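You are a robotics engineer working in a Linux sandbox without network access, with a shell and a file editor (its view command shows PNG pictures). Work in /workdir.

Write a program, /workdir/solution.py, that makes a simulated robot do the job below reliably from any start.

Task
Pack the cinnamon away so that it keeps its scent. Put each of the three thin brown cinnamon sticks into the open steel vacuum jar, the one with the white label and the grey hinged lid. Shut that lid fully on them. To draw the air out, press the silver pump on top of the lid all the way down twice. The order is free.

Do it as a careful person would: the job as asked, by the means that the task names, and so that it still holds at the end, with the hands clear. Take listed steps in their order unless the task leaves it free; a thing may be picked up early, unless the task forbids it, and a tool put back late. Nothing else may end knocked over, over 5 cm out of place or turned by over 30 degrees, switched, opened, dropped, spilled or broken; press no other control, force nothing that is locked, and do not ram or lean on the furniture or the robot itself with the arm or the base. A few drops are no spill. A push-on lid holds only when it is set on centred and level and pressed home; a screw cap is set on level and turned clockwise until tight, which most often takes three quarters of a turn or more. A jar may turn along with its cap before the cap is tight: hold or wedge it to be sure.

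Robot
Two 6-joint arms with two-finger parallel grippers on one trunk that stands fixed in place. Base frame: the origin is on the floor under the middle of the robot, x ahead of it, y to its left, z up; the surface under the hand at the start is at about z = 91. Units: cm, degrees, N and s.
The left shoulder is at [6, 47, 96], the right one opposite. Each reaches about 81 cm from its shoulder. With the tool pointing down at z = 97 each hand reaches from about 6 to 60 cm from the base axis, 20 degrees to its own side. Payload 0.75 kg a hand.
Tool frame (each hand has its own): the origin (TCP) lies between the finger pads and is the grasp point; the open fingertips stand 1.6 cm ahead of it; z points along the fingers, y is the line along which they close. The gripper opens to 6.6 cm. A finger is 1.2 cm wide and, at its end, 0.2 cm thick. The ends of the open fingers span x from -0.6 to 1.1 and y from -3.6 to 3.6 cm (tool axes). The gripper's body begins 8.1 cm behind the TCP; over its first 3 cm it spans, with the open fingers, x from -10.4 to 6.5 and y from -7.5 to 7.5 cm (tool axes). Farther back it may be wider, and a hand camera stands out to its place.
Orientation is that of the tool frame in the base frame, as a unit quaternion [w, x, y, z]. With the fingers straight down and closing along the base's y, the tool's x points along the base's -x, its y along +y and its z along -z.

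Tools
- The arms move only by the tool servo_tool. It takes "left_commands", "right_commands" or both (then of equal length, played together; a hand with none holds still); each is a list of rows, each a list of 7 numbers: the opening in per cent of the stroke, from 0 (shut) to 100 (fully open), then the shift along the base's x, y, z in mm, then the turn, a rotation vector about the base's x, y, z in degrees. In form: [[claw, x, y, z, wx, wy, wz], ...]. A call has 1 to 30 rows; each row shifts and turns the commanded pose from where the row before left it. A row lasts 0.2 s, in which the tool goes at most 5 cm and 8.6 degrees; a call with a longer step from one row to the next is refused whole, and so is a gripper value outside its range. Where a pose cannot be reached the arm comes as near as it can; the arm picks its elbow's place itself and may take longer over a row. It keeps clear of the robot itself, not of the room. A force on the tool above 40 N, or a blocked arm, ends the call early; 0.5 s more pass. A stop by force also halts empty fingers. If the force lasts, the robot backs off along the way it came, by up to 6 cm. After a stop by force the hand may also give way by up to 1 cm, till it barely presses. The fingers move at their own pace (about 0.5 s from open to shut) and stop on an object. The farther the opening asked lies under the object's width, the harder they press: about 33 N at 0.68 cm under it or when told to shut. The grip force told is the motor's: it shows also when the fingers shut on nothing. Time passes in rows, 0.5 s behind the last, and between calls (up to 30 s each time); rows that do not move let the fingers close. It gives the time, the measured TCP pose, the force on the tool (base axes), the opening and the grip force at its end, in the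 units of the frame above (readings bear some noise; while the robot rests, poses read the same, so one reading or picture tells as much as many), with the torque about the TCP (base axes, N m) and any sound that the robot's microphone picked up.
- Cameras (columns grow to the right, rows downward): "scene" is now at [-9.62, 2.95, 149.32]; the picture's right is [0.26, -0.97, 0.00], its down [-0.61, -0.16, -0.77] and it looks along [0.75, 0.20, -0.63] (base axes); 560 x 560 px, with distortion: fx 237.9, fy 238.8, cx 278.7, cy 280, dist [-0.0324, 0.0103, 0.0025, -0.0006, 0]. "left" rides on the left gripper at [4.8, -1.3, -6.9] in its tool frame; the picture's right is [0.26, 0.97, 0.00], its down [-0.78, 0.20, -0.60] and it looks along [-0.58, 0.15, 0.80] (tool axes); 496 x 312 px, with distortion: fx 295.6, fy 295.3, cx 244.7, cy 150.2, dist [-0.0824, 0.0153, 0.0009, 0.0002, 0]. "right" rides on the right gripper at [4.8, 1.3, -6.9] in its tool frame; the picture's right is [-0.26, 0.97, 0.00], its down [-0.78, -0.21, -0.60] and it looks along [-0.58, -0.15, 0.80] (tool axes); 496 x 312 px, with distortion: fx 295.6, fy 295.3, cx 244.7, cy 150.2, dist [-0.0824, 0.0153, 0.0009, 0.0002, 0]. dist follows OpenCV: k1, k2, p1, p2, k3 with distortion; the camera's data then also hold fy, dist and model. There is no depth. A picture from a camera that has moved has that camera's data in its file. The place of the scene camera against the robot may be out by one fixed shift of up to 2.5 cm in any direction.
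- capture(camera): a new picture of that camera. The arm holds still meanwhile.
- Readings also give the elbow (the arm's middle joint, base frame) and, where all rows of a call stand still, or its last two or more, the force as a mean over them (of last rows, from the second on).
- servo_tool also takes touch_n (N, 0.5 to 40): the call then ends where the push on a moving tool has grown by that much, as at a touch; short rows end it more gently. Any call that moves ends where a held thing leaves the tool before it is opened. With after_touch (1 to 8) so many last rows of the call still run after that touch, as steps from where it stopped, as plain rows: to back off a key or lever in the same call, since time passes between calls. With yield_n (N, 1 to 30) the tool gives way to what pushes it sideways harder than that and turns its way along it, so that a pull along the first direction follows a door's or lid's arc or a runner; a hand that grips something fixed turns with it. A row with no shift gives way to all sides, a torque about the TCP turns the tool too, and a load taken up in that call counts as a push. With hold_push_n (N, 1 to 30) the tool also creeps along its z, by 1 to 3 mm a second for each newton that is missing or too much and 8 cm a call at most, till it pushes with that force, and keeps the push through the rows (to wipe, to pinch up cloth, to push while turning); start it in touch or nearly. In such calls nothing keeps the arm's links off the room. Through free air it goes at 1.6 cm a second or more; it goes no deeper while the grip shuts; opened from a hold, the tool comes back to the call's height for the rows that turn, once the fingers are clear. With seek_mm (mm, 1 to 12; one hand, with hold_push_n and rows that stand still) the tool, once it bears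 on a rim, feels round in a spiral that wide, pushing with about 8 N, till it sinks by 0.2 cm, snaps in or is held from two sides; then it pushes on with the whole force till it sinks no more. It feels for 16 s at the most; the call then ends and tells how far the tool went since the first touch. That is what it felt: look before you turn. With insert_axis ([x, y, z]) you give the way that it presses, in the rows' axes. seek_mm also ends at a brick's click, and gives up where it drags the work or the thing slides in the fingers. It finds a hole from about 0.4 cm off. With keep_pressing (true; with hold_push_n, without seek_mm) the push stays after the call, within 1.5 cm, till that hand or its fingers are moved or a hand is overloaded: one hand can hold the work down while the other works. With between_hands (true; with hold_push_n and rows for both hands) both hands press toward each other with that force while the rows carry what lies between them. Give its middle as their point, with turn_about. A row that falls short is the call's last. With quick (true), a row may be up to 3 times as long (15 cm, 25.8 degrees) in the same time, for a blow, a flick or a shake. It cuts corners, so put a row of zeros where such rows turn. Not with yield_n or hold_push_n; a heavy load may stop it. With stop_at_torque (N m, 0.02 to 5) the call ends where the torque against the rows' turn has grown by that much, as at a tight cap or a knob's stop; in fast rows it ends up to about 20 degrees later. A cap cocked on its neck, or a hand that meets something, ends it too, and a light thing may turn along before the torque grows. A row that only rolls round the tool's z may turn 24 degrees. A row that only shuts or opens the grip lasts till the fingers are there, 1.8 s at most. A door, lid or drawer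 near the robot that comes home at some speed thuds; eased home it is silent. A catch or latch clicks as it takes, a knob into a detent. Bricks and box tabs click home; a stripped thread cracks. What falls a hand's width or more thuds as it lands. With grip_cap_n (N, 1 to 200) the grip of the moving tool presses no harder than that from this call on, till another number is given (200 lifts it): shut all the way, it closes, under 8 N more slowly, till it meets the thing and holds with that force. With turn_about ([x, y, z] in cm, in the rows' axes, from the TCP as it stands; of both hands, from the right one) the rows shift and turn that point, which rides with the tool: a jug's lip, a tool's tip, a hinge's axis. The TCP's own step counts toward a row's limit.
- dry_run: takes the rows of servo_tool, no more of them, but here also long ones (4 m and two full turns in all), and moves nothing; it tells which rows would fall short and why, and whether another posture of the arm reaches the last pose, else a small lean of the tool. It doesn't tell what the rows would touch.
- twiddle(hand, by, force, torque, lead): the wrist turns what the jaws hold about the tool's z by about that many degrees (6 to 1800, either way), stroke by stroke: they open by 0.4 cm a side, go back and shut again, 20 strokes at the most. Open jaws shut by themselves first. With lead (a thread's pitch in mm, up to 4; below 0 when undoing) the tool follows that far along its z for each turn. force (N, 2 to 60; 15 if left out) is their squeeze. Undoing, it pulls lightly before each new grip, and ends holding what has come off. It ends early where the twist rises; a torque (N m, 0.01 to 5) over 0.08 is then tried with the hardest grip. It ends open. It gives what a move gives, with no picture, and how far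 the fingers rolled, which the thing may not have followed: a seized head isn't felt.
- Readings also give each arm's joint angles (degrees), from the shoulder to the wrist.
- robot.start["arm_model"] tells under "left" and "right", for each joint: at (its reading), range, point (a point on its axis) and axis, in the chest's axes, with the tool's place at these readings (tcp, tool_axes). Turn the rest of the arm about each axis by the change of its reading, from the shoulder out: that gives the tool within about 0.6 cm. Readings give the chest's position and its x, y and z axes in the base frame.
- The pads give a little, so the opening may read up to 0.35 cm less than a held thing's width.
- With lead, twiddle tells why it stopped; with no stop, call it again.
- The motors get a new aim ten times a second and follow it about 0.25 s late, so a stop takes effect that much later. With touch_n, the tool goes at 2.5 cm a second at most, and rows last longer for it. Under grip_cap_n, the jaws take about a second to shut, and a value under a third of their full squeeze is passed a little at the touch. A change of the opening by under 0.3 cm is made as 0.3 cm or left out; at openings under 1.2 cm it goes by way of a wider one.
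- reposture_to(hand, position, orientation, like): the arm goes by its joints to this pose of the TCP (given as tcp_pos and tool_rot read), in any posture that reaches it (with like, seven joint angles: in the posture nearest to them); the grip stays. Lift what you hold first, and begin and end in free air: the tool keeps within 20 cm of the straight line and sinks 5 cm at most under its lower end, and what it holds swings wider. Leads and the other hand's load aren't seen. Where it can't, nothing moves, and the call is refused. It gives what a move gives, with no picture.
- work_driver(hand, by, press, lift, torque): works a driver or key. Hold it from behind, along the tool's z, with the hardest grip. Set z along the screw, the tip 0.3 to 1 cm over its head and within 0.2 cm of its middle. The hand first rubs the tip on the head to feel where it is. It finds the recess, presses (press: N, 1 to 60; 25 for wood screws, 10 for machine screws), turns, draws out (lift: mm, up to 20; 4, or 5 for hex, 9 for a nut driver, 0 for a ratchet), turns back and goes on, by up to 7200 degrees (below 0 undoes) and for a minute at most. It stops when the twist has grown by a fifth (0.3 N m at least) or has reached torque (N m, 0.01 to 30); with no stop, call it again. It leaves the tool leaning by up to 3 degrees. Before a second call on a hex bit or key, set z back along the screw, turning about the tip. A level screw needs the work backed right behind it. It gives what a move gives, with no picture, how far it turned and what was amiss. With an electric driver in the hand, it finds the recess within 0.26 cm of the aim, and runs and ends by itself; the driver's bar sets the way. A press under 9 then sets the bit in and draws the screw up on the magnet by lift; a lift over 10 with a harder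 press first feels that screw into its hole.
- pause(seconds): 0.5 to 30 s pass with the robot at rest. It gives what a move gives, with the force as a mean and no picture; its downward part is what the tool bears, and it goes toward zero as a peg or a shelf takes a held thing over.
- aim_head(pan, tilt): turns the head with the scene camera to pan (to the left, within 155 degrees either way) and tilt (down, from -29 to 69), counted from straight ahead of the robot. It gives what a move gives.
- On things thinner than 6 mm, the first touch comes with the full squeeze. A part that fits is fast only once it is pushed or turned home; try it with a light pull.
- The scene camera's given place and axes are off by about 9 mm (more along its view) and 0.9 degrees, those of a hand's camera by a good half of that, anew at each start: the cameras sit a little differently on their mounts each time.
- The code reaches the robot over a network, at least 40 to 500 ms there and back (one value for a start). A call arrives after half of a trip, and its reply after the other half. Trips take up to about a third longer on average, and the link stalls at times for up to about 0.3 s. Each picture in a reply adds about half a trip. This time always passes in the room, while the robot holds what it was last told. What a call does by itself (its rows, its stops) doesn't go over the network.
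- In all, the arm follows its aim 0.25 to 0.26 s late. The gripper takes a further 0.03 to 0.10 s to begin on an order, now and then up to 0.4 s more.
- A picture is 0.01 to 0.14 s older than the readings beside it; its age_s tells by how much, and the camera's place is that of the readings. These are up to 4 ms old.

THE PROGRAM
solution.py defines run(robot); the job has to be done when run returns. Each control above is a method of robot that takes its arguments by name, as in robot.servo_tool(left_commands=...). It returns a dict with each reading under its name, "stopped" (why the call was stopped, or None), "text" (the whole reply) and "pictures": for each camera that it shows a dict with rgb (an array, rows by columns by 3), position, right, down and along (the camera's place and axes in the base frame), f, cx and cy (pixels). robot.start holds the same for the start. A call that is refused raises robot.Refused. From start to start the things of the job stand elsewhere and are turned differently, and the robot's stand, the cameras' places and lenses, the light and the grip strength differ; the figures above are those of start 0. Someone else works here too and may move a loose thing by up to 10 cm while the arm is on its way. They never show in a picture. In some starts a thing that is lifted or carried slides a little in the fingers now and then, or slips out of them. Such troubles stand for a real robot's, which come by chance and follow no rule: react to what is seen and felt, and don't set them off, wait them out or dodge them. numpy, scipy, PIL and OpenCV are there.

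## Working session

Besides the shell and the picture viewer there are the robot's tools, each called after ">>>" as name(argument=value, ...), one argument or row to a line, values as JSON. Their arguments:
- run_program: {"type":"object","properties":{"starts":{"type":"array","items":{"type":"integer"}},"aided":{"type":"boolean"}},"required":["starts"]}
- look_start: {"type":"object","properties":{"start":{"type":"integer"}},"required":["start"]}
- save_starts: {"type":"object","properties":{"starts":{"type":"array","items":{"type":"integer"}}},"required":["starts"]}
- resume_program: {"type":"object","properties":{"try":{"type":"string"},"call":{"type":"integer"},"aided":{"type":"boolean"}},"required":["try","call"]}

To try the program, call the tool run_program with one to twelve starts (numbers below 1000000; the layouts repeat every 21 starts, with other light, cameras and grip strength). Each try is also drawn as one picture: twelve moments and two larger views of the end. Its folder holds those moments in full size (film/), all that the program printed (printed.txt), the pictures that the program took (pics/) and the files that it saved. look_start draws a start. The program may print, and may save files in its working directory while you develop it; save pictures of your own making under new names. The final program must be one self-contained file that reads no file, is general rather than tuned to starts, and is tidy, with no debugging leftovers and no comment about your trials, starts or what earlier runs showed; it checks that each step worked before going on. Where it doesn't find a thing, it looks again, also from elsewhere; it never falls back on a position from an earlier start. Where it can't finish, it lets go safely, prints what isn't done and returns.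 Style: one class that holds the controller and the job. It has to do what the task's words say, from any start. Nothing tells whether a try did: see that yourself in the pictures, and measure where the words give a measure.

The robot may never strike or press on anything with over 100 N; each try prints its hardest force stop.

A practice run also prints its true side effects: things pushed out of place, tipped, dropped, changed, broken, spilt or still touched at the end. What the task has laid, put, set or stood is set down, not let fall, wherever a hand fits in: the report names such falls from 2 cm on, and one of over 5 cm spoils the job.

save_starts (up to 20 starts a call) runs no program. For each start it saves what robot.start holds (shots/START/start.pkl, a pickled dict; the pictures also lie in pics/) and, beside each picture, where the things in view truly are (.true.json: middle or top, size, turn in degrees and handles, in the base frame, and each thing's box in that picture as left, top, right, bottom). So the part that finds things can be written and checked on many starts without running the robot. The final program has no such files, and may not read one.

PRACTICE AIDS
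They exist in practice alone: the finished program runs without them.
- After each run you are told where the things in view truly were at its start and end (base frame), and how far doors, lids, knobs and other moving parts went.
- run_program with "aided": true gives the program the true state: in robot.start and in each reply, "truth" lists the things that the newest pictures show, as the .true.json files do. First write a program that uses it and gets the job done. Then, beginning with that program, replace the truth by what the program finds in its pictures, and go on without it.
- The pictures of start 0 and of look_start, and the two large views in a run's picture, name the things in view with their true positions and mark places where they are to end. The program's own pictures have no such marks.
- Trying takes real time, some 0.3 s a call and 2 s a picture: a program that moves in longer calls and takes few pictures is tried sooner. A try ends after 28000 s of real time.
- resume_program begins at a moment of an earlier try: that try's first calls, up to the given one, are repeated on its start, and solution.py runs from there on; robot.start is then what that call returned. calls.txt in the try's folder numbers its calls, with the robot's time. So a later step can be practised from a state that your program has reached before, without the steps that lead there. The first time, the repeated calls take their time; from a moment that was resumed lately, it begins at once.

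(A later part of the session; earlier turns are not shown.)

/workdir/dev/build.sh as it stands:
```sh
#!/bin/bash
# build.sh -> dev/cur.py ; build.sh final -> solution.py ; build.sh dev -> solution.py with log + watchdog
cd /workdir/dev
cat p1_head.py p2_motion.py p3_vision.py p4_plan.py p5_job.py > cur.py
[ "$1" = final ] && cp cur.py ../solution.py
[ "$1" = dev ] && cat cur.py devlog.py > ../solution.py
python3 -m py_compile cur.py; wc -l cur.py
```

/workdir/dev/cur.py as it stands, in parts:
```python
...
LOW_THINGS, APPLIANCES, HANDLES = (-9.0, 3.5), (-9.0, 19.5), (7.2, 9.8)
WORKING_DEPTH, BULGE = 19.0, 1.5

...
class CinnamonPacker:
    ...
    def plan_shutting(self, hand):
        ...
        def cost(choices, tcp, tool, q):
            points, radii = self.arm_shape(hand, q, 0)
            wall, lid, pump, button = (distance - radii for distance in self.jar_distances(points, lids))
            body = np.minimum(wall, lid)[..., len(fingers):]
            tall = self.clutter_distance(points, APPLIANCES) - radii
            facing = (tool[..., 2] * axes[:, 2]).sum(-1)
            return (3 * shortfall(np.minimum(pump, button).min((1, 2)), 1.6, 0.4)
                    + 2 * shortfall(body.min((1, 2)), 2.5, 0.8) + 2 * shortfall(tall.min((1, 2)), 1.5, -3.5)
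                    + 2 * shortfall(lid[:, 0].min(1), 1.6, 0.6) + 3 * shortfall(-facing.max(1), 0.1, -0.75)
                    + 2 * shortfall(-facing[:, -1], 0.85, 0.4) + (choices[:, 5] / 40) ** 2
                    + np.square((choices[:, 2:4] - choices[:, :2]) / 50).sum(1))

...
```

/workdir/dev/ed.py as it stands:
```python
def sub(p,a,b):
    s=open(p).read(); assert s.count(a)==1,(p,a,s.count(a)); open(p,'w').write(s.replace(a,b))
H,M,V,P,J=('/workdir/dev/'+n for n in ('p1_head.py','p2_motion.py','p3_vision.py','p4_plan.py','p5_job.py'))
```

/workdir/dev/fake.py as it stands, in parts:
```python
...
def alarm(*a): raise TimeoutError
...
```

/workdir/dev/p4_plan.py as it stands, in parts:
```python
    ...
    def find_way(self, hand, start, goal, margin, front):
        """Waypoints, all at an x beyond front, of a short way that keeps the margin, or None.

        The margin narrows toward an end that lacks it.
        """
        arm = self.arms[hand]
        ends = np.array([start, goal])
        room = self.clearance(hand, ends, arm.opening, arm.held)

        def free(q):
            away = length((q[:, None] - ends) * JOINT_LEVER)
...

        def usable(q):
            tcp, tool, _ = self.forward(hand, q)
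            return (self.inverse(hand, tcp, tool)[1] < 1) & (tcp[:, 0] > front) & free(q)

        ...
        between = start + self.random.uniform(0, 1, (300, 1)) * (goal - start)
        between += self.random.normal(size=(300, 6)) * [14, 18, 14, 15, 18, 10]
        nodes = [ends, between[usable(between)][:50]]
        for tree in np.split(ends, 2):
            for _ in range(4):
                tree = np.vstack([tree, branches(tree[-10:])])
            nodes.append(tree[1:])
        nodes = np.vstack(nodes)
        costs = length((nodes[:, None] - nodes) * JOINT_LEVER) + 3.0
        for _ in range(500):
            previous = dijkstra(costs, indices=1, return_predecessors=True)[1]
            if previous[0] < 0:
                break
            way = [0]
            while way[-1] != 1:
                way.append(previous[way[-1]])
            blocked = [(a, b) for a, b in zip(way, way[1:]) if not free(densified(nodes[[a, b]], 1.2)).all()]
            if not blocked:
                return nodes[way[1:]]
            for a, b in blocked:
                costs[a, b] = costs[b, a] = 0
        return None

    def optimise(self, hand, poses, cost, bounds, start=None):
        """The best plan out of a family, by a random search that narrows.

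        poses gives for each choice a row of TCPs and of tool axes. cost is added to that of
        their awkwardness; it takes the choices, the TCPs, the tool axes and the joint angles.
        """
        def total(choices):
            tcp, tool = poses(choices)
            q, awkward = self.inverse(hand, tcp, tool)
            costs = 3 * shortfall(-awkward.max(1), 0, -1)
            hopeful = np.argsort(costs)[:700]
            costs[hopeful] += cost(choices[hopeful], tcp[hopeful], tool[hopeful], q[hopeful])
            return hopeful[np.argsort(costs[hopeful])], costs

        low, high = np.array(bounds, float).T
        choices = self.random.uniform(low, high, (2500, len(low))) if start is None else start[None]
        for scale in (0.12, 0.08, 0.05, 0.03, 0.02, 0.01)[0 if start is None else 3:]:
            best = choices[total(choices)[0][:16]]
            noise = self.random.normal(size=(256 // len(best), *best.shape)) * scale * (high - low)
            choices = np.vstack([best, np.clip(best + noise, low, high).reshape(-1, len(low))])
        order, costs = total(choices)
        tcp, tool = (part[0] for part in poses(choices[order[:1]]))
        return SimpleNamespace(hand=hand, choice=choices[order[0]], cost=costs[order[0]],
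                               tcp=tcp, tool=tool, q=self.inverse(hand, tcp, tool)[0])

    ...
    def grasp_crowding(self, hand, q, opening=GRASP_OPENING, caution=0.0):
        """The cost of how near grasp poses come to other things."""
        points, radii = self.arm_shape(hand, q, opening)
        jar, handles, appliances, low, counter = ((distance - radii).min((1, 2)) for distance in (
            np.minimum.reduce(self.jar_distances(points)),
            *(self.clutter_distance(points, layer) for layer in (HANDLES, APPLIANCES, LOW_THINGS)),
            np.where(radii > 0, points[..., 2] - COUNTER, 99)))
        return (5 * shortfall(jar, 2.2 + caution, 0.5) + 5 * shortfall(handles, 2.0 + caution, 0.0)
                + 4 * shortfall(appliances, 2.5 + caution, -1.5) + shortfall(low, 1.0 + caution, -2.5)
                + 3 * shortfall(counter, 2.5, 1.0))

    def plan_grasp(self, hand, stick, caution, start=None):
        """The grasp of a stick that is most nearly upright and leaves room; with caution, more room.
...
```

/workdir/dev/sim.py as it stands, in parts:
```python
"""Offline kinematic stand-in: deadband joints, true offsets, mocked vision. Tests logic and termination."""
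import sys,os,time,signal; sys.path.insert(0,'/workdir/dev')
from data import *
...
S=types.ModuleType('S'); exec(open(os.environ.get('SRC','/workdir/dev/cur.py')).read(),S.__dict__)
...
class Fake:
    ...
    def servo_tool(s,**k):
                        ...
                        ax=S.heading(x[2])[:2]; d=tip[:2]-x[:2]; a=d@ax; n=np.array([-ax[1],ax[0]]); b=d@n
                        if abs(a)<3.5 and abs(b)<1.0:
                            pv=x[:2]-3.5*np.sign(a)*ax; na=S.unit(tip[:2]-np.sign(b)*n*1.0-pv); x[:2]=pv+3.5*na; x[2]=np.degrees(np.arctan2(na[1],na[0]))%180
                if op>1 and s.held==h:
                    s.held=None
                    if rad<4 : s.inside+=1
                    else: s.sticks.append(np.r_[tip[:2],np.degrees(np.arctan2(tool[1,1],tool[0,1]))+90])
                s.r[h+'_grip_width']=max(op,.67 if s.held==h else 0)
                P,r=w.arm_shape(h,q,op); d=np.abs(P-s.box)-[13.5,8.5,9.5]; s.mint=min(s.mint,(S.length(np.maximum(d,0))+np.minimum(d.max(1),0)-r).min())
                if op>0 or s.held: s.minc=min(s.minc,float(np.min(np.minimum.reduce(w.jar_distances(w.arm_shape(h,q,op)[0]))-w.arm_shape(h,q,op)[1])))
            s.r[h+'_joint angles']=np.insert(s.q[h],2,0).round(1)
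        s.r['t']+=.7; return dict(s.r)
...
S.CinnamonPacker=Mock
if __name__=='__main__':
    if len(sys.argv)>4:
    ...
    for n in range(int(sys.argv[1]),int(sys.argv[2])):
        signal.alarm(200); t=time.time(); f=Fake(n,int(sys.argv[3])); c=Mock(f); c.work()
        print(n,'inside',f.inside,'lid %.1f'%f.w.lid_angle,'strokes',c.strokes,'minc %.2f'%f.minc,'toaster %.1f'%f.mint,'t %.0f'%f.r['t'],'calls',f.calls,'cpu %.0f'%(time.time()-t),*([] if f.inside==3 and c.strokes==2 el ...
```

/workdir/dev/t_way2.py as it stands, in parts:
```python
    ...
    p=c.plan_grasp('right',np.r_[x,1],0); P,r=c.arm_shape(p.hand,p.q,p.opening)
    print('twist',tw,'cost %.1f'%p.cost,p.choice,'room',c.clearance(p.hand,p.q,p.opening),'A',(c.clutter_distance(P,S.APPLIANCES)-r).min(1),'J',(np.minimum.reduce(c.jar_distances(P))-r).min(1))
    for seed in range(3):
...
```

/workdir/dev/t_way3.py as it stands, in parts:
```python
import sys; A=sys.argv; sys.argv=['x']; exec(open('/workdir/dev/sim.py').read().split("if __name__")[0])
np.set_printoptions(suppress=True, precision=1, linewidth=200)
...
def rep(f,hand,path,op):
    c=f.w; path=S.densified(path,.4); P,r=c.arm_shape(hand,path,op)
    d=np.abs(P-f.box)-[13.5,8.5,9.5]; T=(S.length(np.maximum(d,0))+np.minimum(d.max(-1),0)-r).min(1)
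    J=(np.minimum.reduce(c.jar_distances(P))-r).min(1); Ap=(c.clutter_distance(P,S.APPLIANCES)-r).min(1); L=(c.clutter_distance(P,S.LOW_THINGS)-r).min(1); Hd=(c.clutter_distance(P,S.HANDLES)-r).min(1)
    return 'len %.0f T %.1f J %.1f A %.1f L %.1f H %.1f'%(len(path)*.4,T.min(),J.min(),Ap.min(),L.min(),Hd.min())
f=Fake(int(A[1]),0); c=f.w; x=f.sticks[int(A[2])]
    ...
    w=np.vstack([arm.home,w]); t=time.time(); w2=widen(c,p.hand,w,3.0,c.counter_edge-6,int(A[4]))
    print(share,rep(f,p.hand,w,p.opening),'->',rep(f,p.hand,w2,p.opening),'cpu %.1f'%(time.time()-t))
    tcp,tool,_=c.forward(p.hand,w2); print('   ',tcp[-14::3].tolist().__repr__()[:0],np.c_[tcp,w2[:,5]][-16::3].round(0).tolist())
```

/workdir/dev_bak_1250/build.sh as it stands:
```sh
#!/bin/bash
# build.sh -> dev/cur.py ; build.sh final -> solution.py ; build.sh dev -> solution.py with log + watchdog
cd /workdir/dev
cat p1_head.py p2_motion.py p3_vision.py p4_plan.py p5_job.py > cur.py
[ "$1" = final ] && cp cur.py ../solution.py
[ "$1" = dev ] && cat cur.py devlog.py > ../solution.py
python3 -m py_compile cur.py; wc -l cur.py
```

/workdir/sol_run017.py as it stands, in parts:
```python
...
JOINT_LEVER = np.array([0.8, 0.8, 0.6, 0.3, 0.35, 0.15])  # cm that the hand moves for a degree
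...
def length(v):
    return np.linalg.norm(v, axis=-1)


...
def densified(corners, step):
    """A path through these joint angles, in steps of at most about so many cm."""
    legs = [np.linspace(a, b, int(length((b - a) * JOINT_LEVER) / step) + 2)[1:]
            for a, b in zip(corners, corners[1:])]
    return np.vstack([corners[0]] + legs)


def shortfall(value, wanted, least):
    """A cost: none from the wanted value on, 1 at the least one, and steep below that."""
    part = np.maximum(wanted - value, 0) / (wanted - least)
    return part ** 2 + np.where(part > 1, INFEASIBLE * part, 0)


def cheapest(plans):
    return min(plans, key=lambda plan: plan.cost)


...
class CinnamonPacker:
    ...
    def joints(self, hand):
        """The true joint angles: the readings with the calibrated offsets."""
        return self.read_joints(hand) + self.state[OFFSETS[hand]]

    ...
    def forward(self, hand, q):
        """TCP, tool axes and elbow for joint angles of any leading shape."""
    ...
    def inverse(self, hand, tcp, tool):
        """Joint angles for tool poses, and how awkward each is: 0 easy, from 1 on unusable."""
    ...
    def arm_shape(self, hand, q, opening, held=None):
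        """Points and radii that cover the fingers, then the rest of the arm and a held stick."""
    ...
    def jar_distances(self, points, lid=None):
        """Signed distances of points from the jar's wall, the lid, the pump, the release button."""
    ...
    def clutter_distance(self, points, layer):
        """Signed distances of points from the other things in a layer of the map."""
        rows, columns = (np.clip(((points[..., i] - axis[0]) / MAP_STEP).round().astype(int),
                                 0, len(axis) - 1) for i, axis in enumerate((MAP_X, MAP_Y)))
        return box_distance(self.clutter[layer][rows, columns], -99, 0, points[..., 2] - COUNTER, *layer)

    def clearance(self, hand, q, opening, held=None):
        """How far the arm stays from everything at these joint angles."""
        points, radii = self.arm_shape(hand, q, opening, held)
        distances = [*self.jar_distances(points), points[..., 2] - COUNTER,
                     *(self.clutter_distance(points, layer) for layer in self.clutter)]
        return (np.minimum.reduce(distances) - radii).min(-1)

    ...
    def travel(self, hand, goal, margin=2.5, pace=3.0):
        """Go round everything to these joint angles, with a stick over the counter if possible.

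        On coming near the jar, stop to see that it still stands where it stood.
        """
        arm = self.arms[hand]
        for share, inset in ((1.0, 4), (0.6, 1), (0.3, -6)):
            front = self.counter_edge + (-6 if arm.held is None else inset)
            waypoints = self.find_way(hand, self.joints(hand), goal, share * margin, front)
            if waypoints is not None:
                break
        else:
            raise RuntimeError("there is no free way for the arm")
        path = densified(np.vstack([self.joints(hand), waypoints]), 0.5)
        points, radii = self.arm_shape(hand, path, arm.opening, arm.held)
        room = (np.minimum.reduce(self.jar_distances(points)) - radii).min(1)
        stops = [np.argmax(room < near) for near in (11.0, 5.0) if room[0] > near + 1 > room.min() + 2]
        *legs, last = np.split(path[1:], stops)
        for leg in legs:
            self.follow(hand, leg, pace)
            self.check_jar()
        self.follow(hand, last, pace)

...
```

```bash
cd /workdir; cp dev/p4_plan.py /tmp/p4_tree.py; python - <<'EOF'
import sys; sys.path.insert(0,'/workdir/dev')
from ed import *
s=open(P).read(); old=open('/workdir/dev_bak_1250/p4_plan.py').read()
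a=s.index('        def usable(q):'); b=s.index('        costs = length((nodes[:, None]')
s=s[:a]+old[old.index('        def usable(q):'):old.index('        costs = length((nodes[:, None]')]+s[b:]
open(P,'w').write(s)
sub(P,"""                return nodes[way[1:]]
""","""                return nodes[way]
""")
sub(P,'''        """Waypoints, all at an x beyond front, of a short way that keeps the margin, or None.
''','''        """The corners, all at an x beyond front, of a short way that keeps the margin, or None.
''')
sub(P,'''    def optimise(self, hand''','''    def widen_way(self, hand, corners, margin, front):
        """Bend a way off what it passes closely, by random dents that are kept if they help."""
        arm = self.arms[hand]
        way = densified(corners, 2.0)
        index = np.arange(len(way))
        slack = np.minimum(np.minimum(index, index[::-1]) / 3, 1)

        def costs(ways):
            tcp, tool, _ = self.forward(hand, ways)
            tight = np.maximum(margin + 0.5 - self.clearance(hand, ways, arm.opening, arm.held), 0)
            astray = np.maximum(self.inverse(hand, tcp, tool)[1] - 0.8, front - tcp[..., 0]).clip(0)
            steps = length(np.diff(ways, axis=-2, prepend=ways[..., :1, :]) * JOINT_LEVER)
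            return tight ** 3 + 10 * astray + 0.02 * steps ** 2 + 1e-6

        for _ in range(100):
            local = costs(way)
            middles = self.random.choice(index, (24, 1), p=local / local.sum())
            dents = slack * np.maximum(1 - np.abs(index - middles) / self.random.uniform(2, 10, (24, 1)), 0)
            ways = way + dents[..., None] * self.random.normal(0, 0.7, (24, 1, 6)) / JOINT_LEVER
            ways = np.vstack([way[None], ways])
            way = ways[costs(ways).sum(1).argmin()]
        return max(way, corners,
                   key=lambda q: self.clearance(hand, densified(q, 0.5), arm.opening, arm.held).min())

    def optimise(self, hand''')
sub(P,"4 * shortfall(appliances, 2.5 + caution, -1.5)","5 * shortfall(appliances, 3.5 + caution, -1.5)")
sub(M,"""        for share, inset in ((1.0, 4), (0.6, 1), (0.3, -6)):
            front = self.counter_edge + (-6 if arm.held is None else inset)
            waypoints = self.find_way(hand, self.joints(hand), goal, share * margin, front)
            if waypoints is not None:
                break
        else:
            raise RuntimeError("there is no free way for the arm")
        path = densified(np.vstack([self.joints(hand), waypoints]), 0.5)
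""","""        for share, inset in ((1.0, 4), (0.6, 1), (0.3, -6), (0.1, -6)):
            front = self.counter_edge + (-6 if arm.held is None else inset)
            corners = self.find_way(hand, self.joints(hand), goal, share * margin, front)
            if corners is not None:
                break
        else:
            raise RuntimeError("there is no free way for the arm")
        if share < 1:
            corners, pace = self.widen_way(hand, corners, margin, front), pace / 2
        path = densified(corners, 0.5)
""")
EOF
dev/build.sh dev; cp sol_run017.py solution.py
cat > dev/t_way.py <<'EOF'
import sys; A=sys.argv; sys.argv=['x']; exec(open('/workdir/dev/sim.py').read().split("if __name__")[0])
np.set_printoptions(suppress=True, precision=1, linewidth=200)
def rep(f,hand,path,op):
    c=f.w; path=S.densified(path,.4); P,r=c.arm_shape(hand,path,op)
    d=np.abs(P-f.box)-[13.5,8.5,9.5]; T=(S.length(np.maximum(d,0))+np.minimum(d.max(-1),0)-r).min(1)
    J=(np.minimum.reduce(c.jar_distances(P))-r).min(1); Ap=(c.clutter_distance(P,S.APPLIANCES)-r).min(1); L=(c.clutter_distance(P,S.LOW_THINGS)-r).min(1); Hd=(c.clutter_distance(P,S.HANDLES)-r).min(1)
    return 'len %.0f T %.1f J %.1f A %.1f L %.1f H %.1f'%(len(path)*.4,T.min(),J.min(),Ap.min(),L.min(),Hd.min())
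for n in map(int,A[1].split(',')):
    f=Fake(n,0); c=f.w
    for x in f.sticks:
        p=S.cheapest(c.plan_grasp(h,np.r_[x,1],0) for h in S.HANDS)
        if p.cost<1: continue
        print(n,x,p.hand,'cost %.1f'%p.cost,p.choice,rep(f,p.hand,p.q[:2],p.opening))
        for seed in range(8):
            c.random=np.random.default_rng(seed); arm=c.arms[p.hand]; arm.opening=p.opening; t=time.time()
            for share in (1,.6,.3,.1):
                w=c.find_way(p.hand,arm.home,p.q[0],2.5*share,c.counter_edge-6)
                if w is not None: break
            if w is None: print('  none'); continue
            w2=c.widen_way(p.hand,w,2.5,c.counter_edge-6) if share<1 else w
            print('  share',share,rep(f,p.hand,w,p.opening),'->',rep(f,p.hand,w2,p.opening),'cpu %.1f'%(time.time()-t))
EOF
export OMP_NUM_THREADS=1; (timeout 560 python dev/t_way.py 14 > /tmp/a1.txt 2>&1 & timeout 560 python dev/t_way.py 10,4 > /tmp/a2.txt 2>&1; wait); cat /tmp/a1.txt /tmp/a2.txt
```

```text
1416 cur.py
14 [ 41.7 -15.9 151. ] right cost 1.9 [34.9 -0.1 -6.9  0.1  0.9] len 4 T 1.9 J 1.9 A 2.8 L 3.2 H 3.3
  share 0.1 len 64 T -1.5 J 1.6 A 0.2 L 3.9 H 3.3 -> len 74 T 0.6 J 1.9 A 2.4 L 3.9 H 3.2 cpu 10.2
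  share 0.3 len 70 T 1.1 J 0.8 A 1.1 L 3.9 H 3.0 -> len 74 T 0.7 J 1.9 A 2.3 L 3.9 H 3.3 cpu 11.5
  share 0.3 len 61 T 0.9 J 0.8 A 0.9 L 3.9 H 3.0 -> len 71 T 0.8 J 1.9 A 2.0 L 3.9 H 3.2 cpu 7.7
  share 0.3 len 67 T 0.4 J 0.8 A 0.9 L 3.9 H 2.7 -> len 76 T 0.5 J 1.9 A 2.1 L 3.9 H 3.3 cpu 9.9
  share 0.3 len 68 T 1.0 J 1.0 A 0.7 L 3.9 H 3.3 -> len 78 T 1.2 J 1.9 A 2.0 L 3.9 H 3.3 cpu 9.5
  share 0.1 len 60 T -0.9 J 0.5 A 0.3 L 3.9 H 3.3 -> len 69 T 0.5 J 1.9 A 2.0 L 3.9 H 3.3 cpu 6.9
  share 0.3 len 80 T 0.9 J 1.6 A 0.7 L 3.9 H 2.3 -> len 81 T 0.6 J 1.9 A 2.4 L 3.9 H 3.3 cpu 10.0
  share 0.3 len 73 T 0.9 J 0.9 A 1.0 L 3.9 H 2.6 -> len 77 T 1.0 J 1.9 A 2.0 L 3.9 H 2.9 cpu 7.6
10 [ 46.7 -10.8  28. ] right cost 1.3 [34.3  0.9  3.5  0.6  0.8] len 3 T 7.8 J 2.0 A 7.6 L 1.4 H 3.3
  share 1 len 64 T 5.8 J 2.0 A 4.6 L 2.7 H 2.7 -> len 64 T 5.8 J 2.0 A 4.6 L 2.7 H 2.7 cpu 0.2
  share 1 len 66 T 6.9 J 2.0 A 5.9 L 2.3 H 3.6 -> len 66 T 6.9 J 2.0 A 5.9 L 2.3 H 3.6 cpu 0.6
  share 0.6 len 66 T 6.8 J 1.9 A 5.5 L 3.1 H 3.4 -> len 67 T 5.5 J 2.0 A 4.5 L 3.0 H 2.8 cpu 4.8
  share 1 len 67 T 6.6 J 2.0 A 5.5 L 2.5 H 2.7 -> len 67 T 6.6 J 2.0 A 5.5 L 2.5 H 2.7 cpu 0.4
  share 1 len 65 T 6.3 J 2.0 A 5.0 L 2.5 H 2.6 -> len 65 T 6.3 J 2.0 A 5.0 L 2.5 H 2.6 cpu 0.2
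  share 1 len 65 T 6.6 J 2.0 A 5.4 L 2.7 H 3.6 -> len 65 T 6.6 J 2.0 A 5.4 L 2.7 H 3.6 cpu 0.2
  share 0.6 len 63 T 5.6 J 1.8 A 4.4 L 3.1 H 2.5 -> len 66 T 5.5 J 2.0 A 4.4 L 2.7 H 3.0 cpu 4.6
  share 0.6 len 61 T 5.0 J 1.7 A 3.9 L 3.1 H 2.0 -> len 66 T 5.3 J 2.0 A 4.5 L 2.7 H 2.9 cpu 4.6
4 [45.  12.2 49. ] left cost 10.8 [-25.9  -4.  -52.    1.    0. ] len 3 T 40.0 J 0.9 A 1.5 L 7.5 H 2.5
  share 1 len 54 T 40.4 J 1.0 A 2.2 L 8.0 H 2.5 -> len 54 T 40.4 J 1.0 A 2.2 L 8.0 H 2.5 cpu 0.1
  share 1 len 54 T 40.4 J 1.0 A 2.1 L 8.0 H 2.5 -> len 54 T 40.4 J 1.0 A 2.1 L 8.0 H 2.5 cpu 0.1
  share 1 len 54 T 40.4 J 1.0 A 2.0 L 7.2 H 2.5 -> len 54 T 40.4 J 1.0 A 2.0 L 7.2 H 2.5 cpu 0.1
  share 1 len 55 T 40.4 J 1.0 A 2.5 L 8.0 H 3.0 -> len 55 T 40.4 J 1.0 A 2.5 L 8.0 H 3.0 cpu 0.1
  share 1 len 54 T 40.4 J 1.0 A 2.5 L 8.0 H 2.5 -> len 54 T 40.4 J 1.0 A 2.5 L 8.0 H 2.5 cpu 0.1
  share 1 len 54 T 40.4 J 1.0 A 2.0 L 7.8 H 2.5 -> len 54 T 40.4 J 1.0 A 2.0 L 7.8 H 2.5 cpu 0.1
  share 1 len 54 T 40.4 J 1.0 A 2.5 L 8.0 H 2.5 -> len 54 T 40.4 J 1.0 A 2.5 L 8.0 H 2.5 cpu 0.1
  share 1 len 54 T 40.4 J 1.0 A 2.5 L 8.0 H 2.5 -> len 54 T 40.4 J 1.0 A 2.5 L 8.0 H 2.5 cpu 0.1
```

```bash
cd /workdir; python - <<'EOF'
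import sys; sys.path.insert(0,'/workdir/dev')
from ed import *
sub(H,"WORKING_DEPTH, BULGE = 19.0, 1.5","WORKING_DEPTH, BULGE = 19.0, 2.0")
sub(P,"5 * shortfall(appliances, 3.5 + caution, -1.5)","5 * shortfall(appliances, 3.0 + caution, -2.0)")
sub(P,"2 * shortfall(tall.min((1, 2)), 1.5, -3.5)","2 * shortfall(tall.min((1, 2)), 1.0, -4.0)")
sub('/workdir/dev/sim.py',"d=np.abs(P-s.box)-[13.5,8.5,9.5]; s.mint=min(s.mint,(S.length(np.maximum(d,0))+np.minimum(d.max(1),0)-r).min())",
 "d=np.abs(P-s.box)-[11.5,6.5,7.5]; s.mint=min(s.mint,(S.length(np.maximum(d,0))+np.minimum(d.max(1),0)-r-2).min(),(S.length(P-s.box-[-14,0,6.8])-r-1.5).min())")
sub('/workdir/dev/sim.py',"signal.alarm(200)","signal.alarm(400)")
EOF
dev/build.sh dev; cp sol_run017.py solution.py
export OMP_NUM_THREADS=1; (timeout 570 python dev/sim.py 0 11 0 > /tmp/a1.txt 2>&1 & timeout 570 python dev/sim.py 11 21 0 > /tmp/a2.txt 2>&1; wait); cat /tmp/a1.txt /tmp/a2.txt
```

```text
1416 cur.py
0 inside 3 lid 0.0 strokes 2 minc 1.36 toaster 4.9 t 180 calls 89 cpu 20
1 inside 3 lid 0.0 strokes 2 minc 1.42 toaster 9.7 t 192 calls 92 cpu 20
2 inside 3 lid 0.0 strokes 2 minc 1.35 toaster 7.4 t 182 calls 89 cpu 20
3 inside 3 lid 0.0 strokes 2 minc 1.17 toaster 3.5 t 183 calls 91 cpu 21
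4 inside 3 lid 0.0 strokes 2 minc 1.40 toaster 9.1 t 200 calls 104 cpu 31
5 inside 3 lid 0.0 strokes 2 minc 1.32 toaster 99.0 t 187 calls 91 cpu 22
6 inside 3 lid 0.0 strokes 2 minc 1.34 toaster 10.1 t 180 calls 89 cpu 25
7 inside 3 lid 0.0 strokes 2 minc 1.33 toaster 9.7 t 196 calls 94 cpu 21
8 inside 3 lid 0.0 strokes 2 minc 1.23 toaster 10.8 t 187 calls 91 cpu 15
9 inside 3 lid 0.0 strokes 2 minc 1.28 toaster 99.0 t 189 calls 91 cpu 12
10 inside 3 lid 0.0 strokes 2 minc 1.17 toaster 4.9 t 192 calls 92 cpu 17
11 inside 3 lid 0.0 strokes 2 minc 1.38 toaster 4.6 t 173 calls 86 cpu 20
12 inside 3 lid 0.0 strokes 2 minc 1.11 toaster 3.3 t 187 calls 92 cpu 19
13 inside 3 lid 0.0 strokes 2 minc 1.14 toaster 15.5 t 174 calls 91 cpu 19
14 inside 3 lid 0.0 strokes 2 minc 1.30 toaster 1.8 t 197 calls 91 cpu 38
15 inside 3 lid 0.0 strokes 2 minc 1.21 toaster 11.4 t 188 calls 89 cpu 20
16 inside 3 lid 0.0 strokes 2 minc 1.34 toaster 7.2 t 180 calls 90 cpu 15
17 inside 3 lid 0.0 strokes 2 minc 1.46 toaster 11.9 t 178 calls 87 cpu 14
18 inside 3 lid 0.0 strokes 2 minc 1.42 toaster 10.9 t 178 calls 88 cpu 15
19 inside 3 lid 0.0 strokes 2 minc 1.28 toaster 99.0 t 201 calls 93 cpu 14
20 inside 3 lid 0.0 strokes 2 minc 1.37 toaster 6.1 t 190 calls 90 cpu 14
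```

```bash
cd /workdir
dev/build.sh dev; export OMP_NUM_THREADS=1; cp dev/cur.py /tmp/cur_a.py; (SRC=/tmp/cur_a.py timeout 2400 python dev/sim.py 21 63 1 > /tmp/moved.txt 2>&1 &) ; tail -3 solution.py
```

```text
1416 cur.py
    try: c.work()
    finally:
        _pk.dump(_VIEWS, open('views.pkl', 'wb')); print('end: packed', c.packed, 'strokes', c.strokes, 't', c.reading['t'], 'pics', len(_VIEWS))
```

>>> run_program(
  starts=[95921,546015,56,24,25,31],
  aided=true,
)

```text
start 95921: the program ran to its end; ended at 336 s after 144 calls; force stops 0; side effects: none; picture: runs/021_start95921/film.png
truly, at the start (base frame, cm): cinnamon stick middle [39.3, 11.0, 91.4], turned 157.0 degrees; vacuum jar middle [39.0, -6.7, 97.5], turned -166.0 degrees; cinnamon stick middle [32.5, 18.5, 91.4], turned 31.0 degrees; cinnamon stick middle [42.5, -16.9, 91.4], turned -119.0 degrees; vacuum jar lid middle [41.2, -15.5, 109.6], turned to 110.0 degrees (shut 0.0, open 110.0); bread slice middle [38.3, -43.5, 92.9]; sponge middle [38.0, 40.0, 92.5]; bread board middle [38.5, -37.0, 91.6], turned 90.0 degrees; bread slice middle [38.3, -30.5, 92.9]; toaster browning dial middle [51.2, -43.0, 94.8], turned to 100.0 degrees (shut 0.0, open 250.0); toaster cancel button middle [51.5, -37.0, 94.8], slid to -0.0 (shut 0.0, open 0.2); toaster lever middle [62.1, -40.0, 103.6], slid to -0.0 (shut 0.0, open 7.6); toaster middle [65.2, -40.0, 100.5], turned -90.0 degrees; plate drawer middle [50.3, -46.1, 76.6], slid to 0.0 (shut 0.0, open 39.0)
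truly, at the end (base frame, cm): cinnamon stick middle [40.1, -7.5, 91.9], turned -94.0 degrees; vacuum jar middle [39.0, -6.6, 97.5], turned -166.0 degrees; vacuum jar lid middle [38.9, -6.5, 105.0], turned to -0.0 degrees (shut 0.0, open 110.0); vacuum jar pump middle [39.0, -6.6, 108.6], slid to -0.0 (shut 0.0, open 2.0); bread slice middle [38.3, -43.5, 92.9]; sponge middle [38.0, 40.0, 92.5]; bread board middle [38.5, -37.0, 91.6], turned 90.0 degrees; bread slice middle [38.3, -30.5, 92.9]; toaster browning dial middle [51.2, -43.0, 94.8], turned to 100.0 degrees (shut 0.0, open 250.0); toaster cancel button middle [51.5, -37.0, 94.8], slid to -0.0 (shut 0.0, open 0.2); toaster lever middle [62.1, -40.0, 103.6], slid to -0.0 (shut 0.0, open 7.6); toaster middle [65.2, -40.0, 100.5], turned -90.0 degrees; plate drawer middle [50.3, -46.1, 76.6], slid to 0.0 (shut 0.0, open 39.0)
truly, parts that move: vacuum jar lid turns from 0 (shut) to 110 (open) degrees: 110 at the start, -0 to 110 on the way, -0 at the end; toaster browning dial turns from 0 (shut) to 250 (open) degrees: 100 at the start, 100 to 100 on the way, 100 at the end; toaster cancel button slides from 0 (shut) to 2 (open) mm: -0 at the start, -0 to -0 on the way, -0 at the end; toaster lever slides from 0 (shut) to 76 (open) mm: -0 at the start, -0 to -0 on the way, -0 at the end; plate drawer slides from 0 (shut) to 390 (open) mm: 0 at the start, 0 to 0 on the way, 0 at the end; sandwich press plate turns from 0 (shut) to 100 (open) degrees: -0 at the start, -0 to -0 on the way, -0 at the end; dishwasher program dial turns from 0 (shut) to 240 (open) degrees: 0 at the start, 0 to 0 on the way, 0 at the end; dishwasher start button slides from 0 (shut) to 2 (open) mm: -0 at the start, -0 to -0 on the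 way, -0 at the end
end: packed 3 strokes 2 t 335.2 pics 49

start 546015: the program ran to its end; ended at 278 s after 144 calls; force stops 0; side effects: none; picture: runs/021_start546015/film.png
truly, at the start (base frame, cm): cinnamon stick middle [42.5, 31.4, 91.4], turned -74.0 degrees; vacuum jar middle [44.6, 8.4, 97.5], turned -3.0 degrees; cinnamon stick middle [49.8, 23.1, 91.4], turned 154.0 degrees; cinnamon stick middle [38.0, -4.7, 91.4], turned -84.0 degrees; vacuum jar lid middle [45.1, 17.5, 109.6], turned to 110.0 degrees (shut 0.0, open 110.0); vacuum jar pump middle [45.3, 20.8, 108.3], slid to -0.0 (shut 0.0, open 2.0); bread slice middle [43.3, -43.5, 92.9]; sponge middle [43.0, 40.0, 92.5]; bread board middle [43.5, -37.0, 91.6], turned 90.0 degrees; bread slice middle [43.3, -30.5, 92.9]; toaster browning dial middle [56.2, -43.0, 94.8], turned to 100.0 degrees (shut 0.0, open 250.0); toaster cancel button middle [56.5, -37.0, 94.8], slid to -0.0 (shut 0.0, open 0.2); toaster lever middle [67.1, -40.0, 103.6], slid to -0.0 (shut 0.0, open 7.6); toaster middle [70.2, -40.0, 100.5], turned -90.0 degrees
truly, at the end (base frame, cm): vacuum jar middle [44.5, 8.3, 97.5], turned -2.0 degrees; cinnamon stick middle [44.5, 8.5, 92.6], turned 130.0 degrees; vacuum jar lid middle [44.5, 8.2, 105.0], turned to -0.0 degrees (shut 0.0, open 110.0); vacuum jar pump middle [44.5, 8.3, 108.6], slid to -0.0 (shut 0.0, open 2.0); bread slice middle [43.3, -43.5, 92.9]; sponge middle [43.0, 40.0, 92.5]; bread board middle [43.5, -37.0, 91.6], turned 90.0 degrees; bread slice middle [43.3, -30.5, 92.9]; toaster browning dial middle [56.2, -43.0, 94.8], turned to 100.0 degrees (shut 0.0, open 250.0); toaster cancel button middle [56.5, -37.0,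 94.8], slid to -0.0 (shut 0.0, open 0.2); toaster lever middle [67.1, -40.0, 103.6], slid to -0.0 (shut 0.0, open 7.6); toaster middle [70.2, -40.0, 100.5], turned -90.0 degrees
truly, parts that move: vacuum jar lid turns from 0 (shut) to 110 (open) degrees: 110 at the start, -0 to 110 on the way, -0 at the end; vacuum jar pump slides from 0 (shut) to 20 (open) mm: -0 at the start, -0 to 20 on the way, -0 at the end; toaster browning dial turns from 0 (shut) to 250 (open) degrees: 100 at the start, 100 to 100 on the way, 100 at the end; toaster cancel button slides from 0 (shut) to 2 (open) mm: -0 at the start, -0 to -0 on the way, -0 at the end; toaster lever slides from 0 (shut) to 76 (open) mm: -0 at the start, -0 to -0 on the way, -0 at the end; dishwasher program dial turns from 0 (shut) to 240 (open) degrees: 0 at the start, 0 to 0 on the way, 0 at the end; sandwich press switch turns from -7 (shut) to 7 (open) degrees: -7 at the start, -7 to -7 on the way, -7 at the end; sandwich press plate turns from 0 (shut) to 100 (open) degrees: -0 at the start, -0 to -0 on the way, -0 at the end
end: packed 3 strokes 2 t 277.8 pics 48

start 56: the program ran to its end; ended at 332 s after 138 calls; force stops 0; side effects: none; picture: runs/021_start56/film.png
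truly, at the start (base frame, cm): cinnamon stick middle [39.3, 11.0, 91.4], turned 157.0 degrees; vacuum jar middle [39.0, -6.7, 97.5], turned -166.0 degrees; cinnamon stick middle [32.5, 18.5, 91.4], turned 31.0 degrees; cinnamon stick middle [42.5, -16.9, 91.4], turned -119.0 degrees; vacuum jar lid middle [41.2, -15.5, 109.6], turned to 110.0 degrees (shut 0.0, open 110.0); bread slice middle [38.3, -43.5, 92.9]; sponge middle [38.0, 40.0, 92.5]; bread board middle [38.5, -37.0, 91.6], turned 90.0 degrees; bread slice middle [38.3, -30.5, 92.9]; toaster browning dial middle [51.2, -43.0, 94.8], turned to 100.0 degrees (shut 0.0, open 250.0); toaster cancel button middle [51.5, -37.0, 94.8], slid to -0.0 (shut 0.0, open 0.2); toaster lever middle [62.1, -40.0, 103.6], slid to -0.0 (shut 0.0, open 7.6); toaster middle [65.2, -40.0, 100.5], turned -90.0 degrees; plate drawer middle [50.3, -46.1, 76.6], slid to 0.0 (shut 0.0, open 39.0)
truly, at the end (base frame, cm): cinnamon stick middle [37.7, -6.8, 91.9], turned 8.0 degrees; vacuum jar middle [38.9, -6.7, 97.5], turned -166.0 degrees; vacuum jar lid middle [38.9, -6.5, 105.0], turned to -0.0 degrees (shut 0.0, open 110.0); vacuum jar pump middle [38.9, -6.7, 108.6], slid to -0.0 (shut 0.0, open 2.0); bread slice middle [38.3, -43.5, 92.9]; sponge middle [38.0, 40.0, 92.5]; bread board middle [38.5, -37.0, 91.6], turned 90.0 degrees; bread slice middle [38.3, -30.5, 92.9]; toaster browning dial middle [51.2, -43.0, 94.8], turned to 100.0 degrees (shut 0.0, open 250.0); toaster cancel button middle [51.5, -37.0, 94.8], slid to -0.0 (shut 0.0, open 0.2); toaster lever middle [62.1, -40.0, 103.6], slid to -0.0 (shut 0.0, open 7.6); toaster middle [65.2, -40.0, 100.5], turned -90.0 degrees; air release button middle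 [34.7, -6.2, 106.3], slid to -0.0 (shut 0.0, open 0.3); plate drawer middle [50.3, -46.1, 76.6], slid to 0.0 (shut 0.0, open 39.0)
truly, parts that move: vacuum jar lid turns from 0 (shut) to 110 (open) degrees: 110 at the start, -0 to 110 on the way, -0 at the end; toaster browning dial turns from 0 (shut) to 250 (open) degrees: 100 at the start, 100 to 100 on the way, 100 at the end; toaster cancel button slides from 0 (shut) to 2 (open) mm: -0 at the start, -0 to -0 on the way, -0 at the end; toaster lever slides from 0 (shut) to 76 (open) mm: -0 at the start, -0 to -0 on the way, -0 at the end; plate drawer slides from 0 (shut) to 390 (open) mm: 0 at the start, 0 to 0 on the way, 0 at the end; sandwich press plate turns from 0 (shut) to 100 (open) degrees: -0 at the start, -0 to -0 on the way, -0 at the end; dishwasher program dial turns from 0 (shut) to 240 (open) degrees: 0 at the start, 0 to 0 on the way, 0 at the end; dishwasher power button slides from 0 (shut) to 2 (open) mm: -0 at the start, -0 to -0 on the way, -0 at the end
end: packed 3 strokes 2 t 330.8 pics 48

start 24: the program ran to its end; ended at 282 s after 140 calls; force stops 0; side effects: none; picture: runs/021_start24/film.png
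truly, at the start (base frame, cm): cinnamon stick middle [38.7, 3.7, 91.4], turned -96.0 degrees; vacuum jar middle [36.5, -9.1, 97.5], turned -92.0 degrees; cinnamon stick middle [38.2, 12.9, 91.4], turned -82.0 degrees; cinnamon stick middle [44.8, -17.7, 91.4], turned 9.0 degrees; vacuum jar lid middle [45.6, -9.5, 109.6], turned to 110.0 degrees (shut 0.0, open 110.0); bread slice middle [38.3, -48.5, 92.9]; bread board middle [38.5, -42.0, 91.6], turned 90.0 degrees; bread slice middle [38.3, -35.5, 92.9]; sponge middle [38.0, 35.0, 92.5]; toaster browning dial middle [51.2, -48.0, 94.8], turned to 100.0 degrees (shut 0.0, open 250.0); toaster cancel button middle [51.5, -42.0, 94.8], slid to -0.0 (shut 0.0, open 0.2); toaster lever middle [62.1, -45.0, 103.6], slid to -0.0 (shut 0.0, open 7.6); toaster middle [65.2, -45.0, 100.5], turned -90.0 degrees; spray bottle middle [43.0, 84.0, 104.5], turned -150.0 degrees; spray bottle trigger middle [46.2, 85.8, 113.5], turned to -0.0 degrees (shut 0.0, open 20.0); bread bin lid middle [69.8, 61.0, 104.8], turned to -0.0 degrees (shut 0.0, open 98.0)
truly, at the end (base frame, cm): cinnamon stick middle [37.2, -7.7, 91.9], turned -25.0 degrees; vacuum jar middle [36.4, -9.0, 97.5], turned -93.0 degrees; vacuum jar lid middle [36.3, -9.0, 105.0], turned to -0.0 degrees (shut 0.0, open 110.0); vacuum jar pump middle [36.4, -9.0, 108.6], slid to -0.0 (shut 0.0, open 2.0); bread slice middle [38.3, -48.5, 92.9]; bread board middle [38.5, -42.0, 91.6], turned 90.0 degrees; bread slice middle [38.3, -35.5, 92.9]; sponge middle [38.0, 35.0, 92.5]; toaster browning dial middle [51.2, -48.0, 94.8], turned to 100.0 degrees (shut 0.0, open 250.0); toaster cancel button middle [51.5, -42.0, 94.8], slid to -0.0 (shut 0.0, open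 0.2); toaster lever middle [62.1, -45.0, 103.6], slid to -0.0 (shut 0.0, open 7.6); air release button middle [34.7, -13.0, 106.3], slid to -0.0 (shut 0.0, open 0.3); toaster middle [65.2, -45.0, 100.5], turned -90.0 degrees; spray bottle trigger middle [46.2, 85.8, 113.5], turned to -0.0 degrees (shut 0.0, open 20.0); spray bottle middle [43.0, 84.0, 104.5], turned -150.0 degrees; bread bin lid middle [69.8, 61.0, 104.8], turned to -0.0 degrees (shut 0.0, open 98.0)
truly, parts that move: vacuum jar lid turns from 0 (shut) to 110 (open) degrees: 110 at the start, -0 to 110 on the way, -0 at the end; toaster browning dial turns from 0 (shut) to 250 (open) degrees: 100 at the start, 100 to 100 on the way, 100 at the end; toaster cancel button slides from 0 (shut) to 2 (open) mm: -0 at the start, -0 to -0 on the way, -0 at the end; toaster lever slides from 0 (shut) to 76 (open) mm: -0 at the start, -0 to -0 on the way, -0 at the end; spray bottle trigger turns from 0 (shut) to 20 (open) degrees: -0 at the start, -0 to -0 on the way, -0 at the end; bread bin lid turns from 0 (shut) to 98 (open) degrees: -0 at the start, -0 to -0 on the way, -0 at the end; sandwich press plate turns from 0 (shut) to 100 (open) degrees: -0 at the start, -0 to -0 on the way, -0 at the end; dishwasher program dial turns from 0 (shut) to 240 (open) degrees: 0 at the start, 0 to 0 on the way, 0 at the end
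end: packed 3 strokes 2 t 281.4 pics 48

start 25: the program ran to its end; ended at 381 s after 179 calls; force stops 0; side effects: none; picture: runs/021_start25/film.png
truly, at the start (base frame, cm): cinnamon stick middle [45.0, 13.1, 91.4], turned 139.0 degrees; vacuum jar middle [36.9, 1.0, 97.5], turned -76.0 degrees; cinnamon stick middle [39.1, 24.9, 91.4], turned 92.0 degrees; cinnamon stick middle [33.1, -14.3, 91.4], turned -56.0 degrees; vacuum jar lid middle [45.7, 3.2, 109.6], turned to 110.0 degrees (shut 0.0, open 110.0); bread slice middle [38.3, -43.5, 92.9]; sponge middle [38.0, 40.0, 92.5]; bread board middle [38.5, -37.0, 91.6], turned 90.0 degrees; bread slice middle [38.3, -30.5, 92.9]; toaster browning dial middle [51.2, -43.0, 94.8], turned to 100.0 degrees (shut 0.0, open 250.0); toaster cancel button middle [51.5, -37.0, 94.8], slid to -0.0 (shut 0.0, open 0.2); toaster lever middle [62.1, -40.0, 103.6], slid to -0.0 (shut 0.0, open 7.6); toaster middle [65.2, -40.0, 100.5], turned -90.0 degrees; plate drawer middle [50.3, -46.1, 76.6], slid to 0.0 (shut 0.0, open 39.0)
truly, at the end (base frame, cm): cinnamon stick middle [37.5, 3.4, 91.9], turned 175.0 degrees; vacuum jar middle [36.8, 0.9, 97.5], turned -76.0 degrees; vacuum jar lid middle [36.7, 0.9, 105.0], turned to -0.0 degrees (shut 0.0, open 110.0); vacuum jar pump middle [36.8, 0.9, 108.6], slid to -0.0 (shut 0.0, open 2.0); bread slice middle [38.3, -43.5, 92.9]; sponge middle [38.0, 40.0, 92.5]; bread board middle [38.5, -37.0, 91.6], turned 90.0 degrees; bread slice middle [38.3, -30.5, 92.9]; toaster browning dial middle [51.2, -43.0, 94.8], turned to 100.0 degrees (shut 0.0, open 250.0); toaster cancel button middle [51.5, -37.0, 94.8], slid to -0.0 (shut 0.0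, open 0.2); toaster lever middle [62.1, -40.0, 103.6], slid to -0.0 (shut 0.0, open 7.6); toaster middle [65.2, -40.0, 100.5], turned -90.0 degrees; plate drawer middle [50.3, -46.1, 76.6], slid to 0.0 (shut 0.0, open 39.0)
truly, parts that move: vacuum jar lid turns from 0 (shut) to 110 (open) degrees: 110 at the start, -0 to 110 on the way, -0 at the end; toaster browning dial turns from 0 (shut) to 250 (open) degrees: 100 at the start, 100 to 100 on the way, 100 at the end; toaster cancel button slides from 0 (shut) to 2 (open) mm: -0 at the start, -0 to -0 on the way, -0 at the end; toaster lever slides from 0 (shut) to 76 (open) mm: -0 at the start, -0 to -0 on the way, -0 at the end; plate drawer slides from 0 (shut) to 390 (open) mm: 0 at the start, 0 to 0 on the way, 0 at the end; sandwich press plate turns from 0 (shut) to 100 (open) degrees: -0 at the start, -0 to -0 on the way, -0 at the end; sandwich press switch turns from -7 (shut) to 7 (open) degrees: -7 at the start, -7 to -7 on the way, -7 at the end; dishwasher program dial turns from 0 (shut) to 240 (open) degrees: 0 at the start, 0 to 0 on the way, 0 at the end
end: packed 3 strokes 2 t 380.0 pics 57

start 31: the program ran to its end; ended at 282 s after 146 calls; force stops 0; side effects: none; picture: runs/021_start31/film.png
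truly, at the start (base frame, cm): cinnamon stick middle [39.3, 25.6, 91.4], turned 50.0 degrees; vacuum jar middle [36.0, 1.6, 97.5], turned -159.0 degrees; cinnamon stick middle [32.7, 20.0, 91.4], turned 174.0 degrees; cinnamon stick middle [47.2, -12.0, 91.4], turned -62.0 degrees; vacuum jar lid middle [39.3, -6.9, 109.6], turned to 110.0 degrees (shut 0.0, open 110.0); sponge middle [38.0, 45.0, 92.5]; bread slice middle [38.3, -38.5, 92.9]; bread board middle [38.5, -32.0, 91.6], turned 90.0 degrees; toaster browning dial middle [51.2, -38.0, 94.8], turned to 100.0 degrees (shut 0.0, open 250.0); bread slice middle [38.3, -25.5, 92.9]; toaster lever middle [62.1, -35.0, 103.6], slid to -0.0 (shut 0.0, open 7.6); toaster middle [65.2, -35.0, 100.5], turned -90.0 degrees; plate drawer middle [50.3, -41.1, 76.6], slid to 0.0 (shut 0.0, open 39.0); dishwasher program dial middle [31.3, 23.3, 77.7], turned to 0.0 degrees (shut 0.0, open 240.0)
truly, at the end (base frame, cm): cinnamon stick middle [37.0, 2.5, 91.9], turned 52.0 degrees; vacuum jar middle [36.0, 1.6, 97.5], turned -159.0 degrees; cinnamon stick middle [36.8, 0.4, 91.9], turned 42.0 degrees; vacuum jar lid middle [35.9, 1.7, 105.0], turned to -0.0 degrees (shut 0.0, open 110.0); vacuum jar pump middle [36.0, 1.6, 108.6], slid to -0.0 (shut 0.0, open 2.0); sponge middle [38.0, 45.0, 92.5]; bread slice middle [38.3, -38.5, 92.9]; bread board middle [38.5, -32.0, 91.6], turned 90.0 degrees; toaster browning dial middle [51.2, -38.0, 94.8], turned to 100.0 degrees (shut 0.0, open 250.0); bread slice middle [38.3, -25.5, 92.9]; toaster lever middle [62.1, -35.0, 103.6], slid to -0.0 (shut 0.0, open 7.6); toaster middle [65.2, -35.0, 100.5], turned -90.0 degrees; plate drawer middle [50.3, -41.1, 76.6],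 slid to 0.0 (shut 0.0, open 39.0); dishwasher program dial middle [31.3, 23.3, 77.7], turned to 0.0 degrees (shut 0.0, open 240.0)
truly, parts that move: vacuum jar lid turns from 0 (shut) to 110 (open) degrees: 110 at the start, -0 to 110 on the way, -0 at the end; toaster browning dial turns from 0 (shut) to 250 (open) degrees: 100 at the start, 100 to 100 on the way, 100 at the end; toaster lever slides from 0 (shut) to 76 (open) mm: -0 at the start, -0 to -0 on the way, -0 at the end; plate drawer slides from 0 (shut) to 390 (open) mm: 0 at the start, 0 to 0 on the way, 0 at the end; dishwasher program dial turns from 0 (shut) to 240 (open) degrees: 0 at the start, 0 to 0 on the way, 0 at the end; sandwich press plate turns from 0 (shut) to 100 (open) degrees: -0 at the start, -0 to -0 on the way, -0 at the end; sandwich press switch turns from -7 (shut) to 7 (open) degrees: -7 at the start, -7 to -7 on the way, -7 at the end; dishwasher start button slides from 0 (shut) to 2 (open) mm: -0 at the start, -0 to -0 on the way, -0 at the end
end: packed 3 strokes 2 t 281.5 pics 51
```

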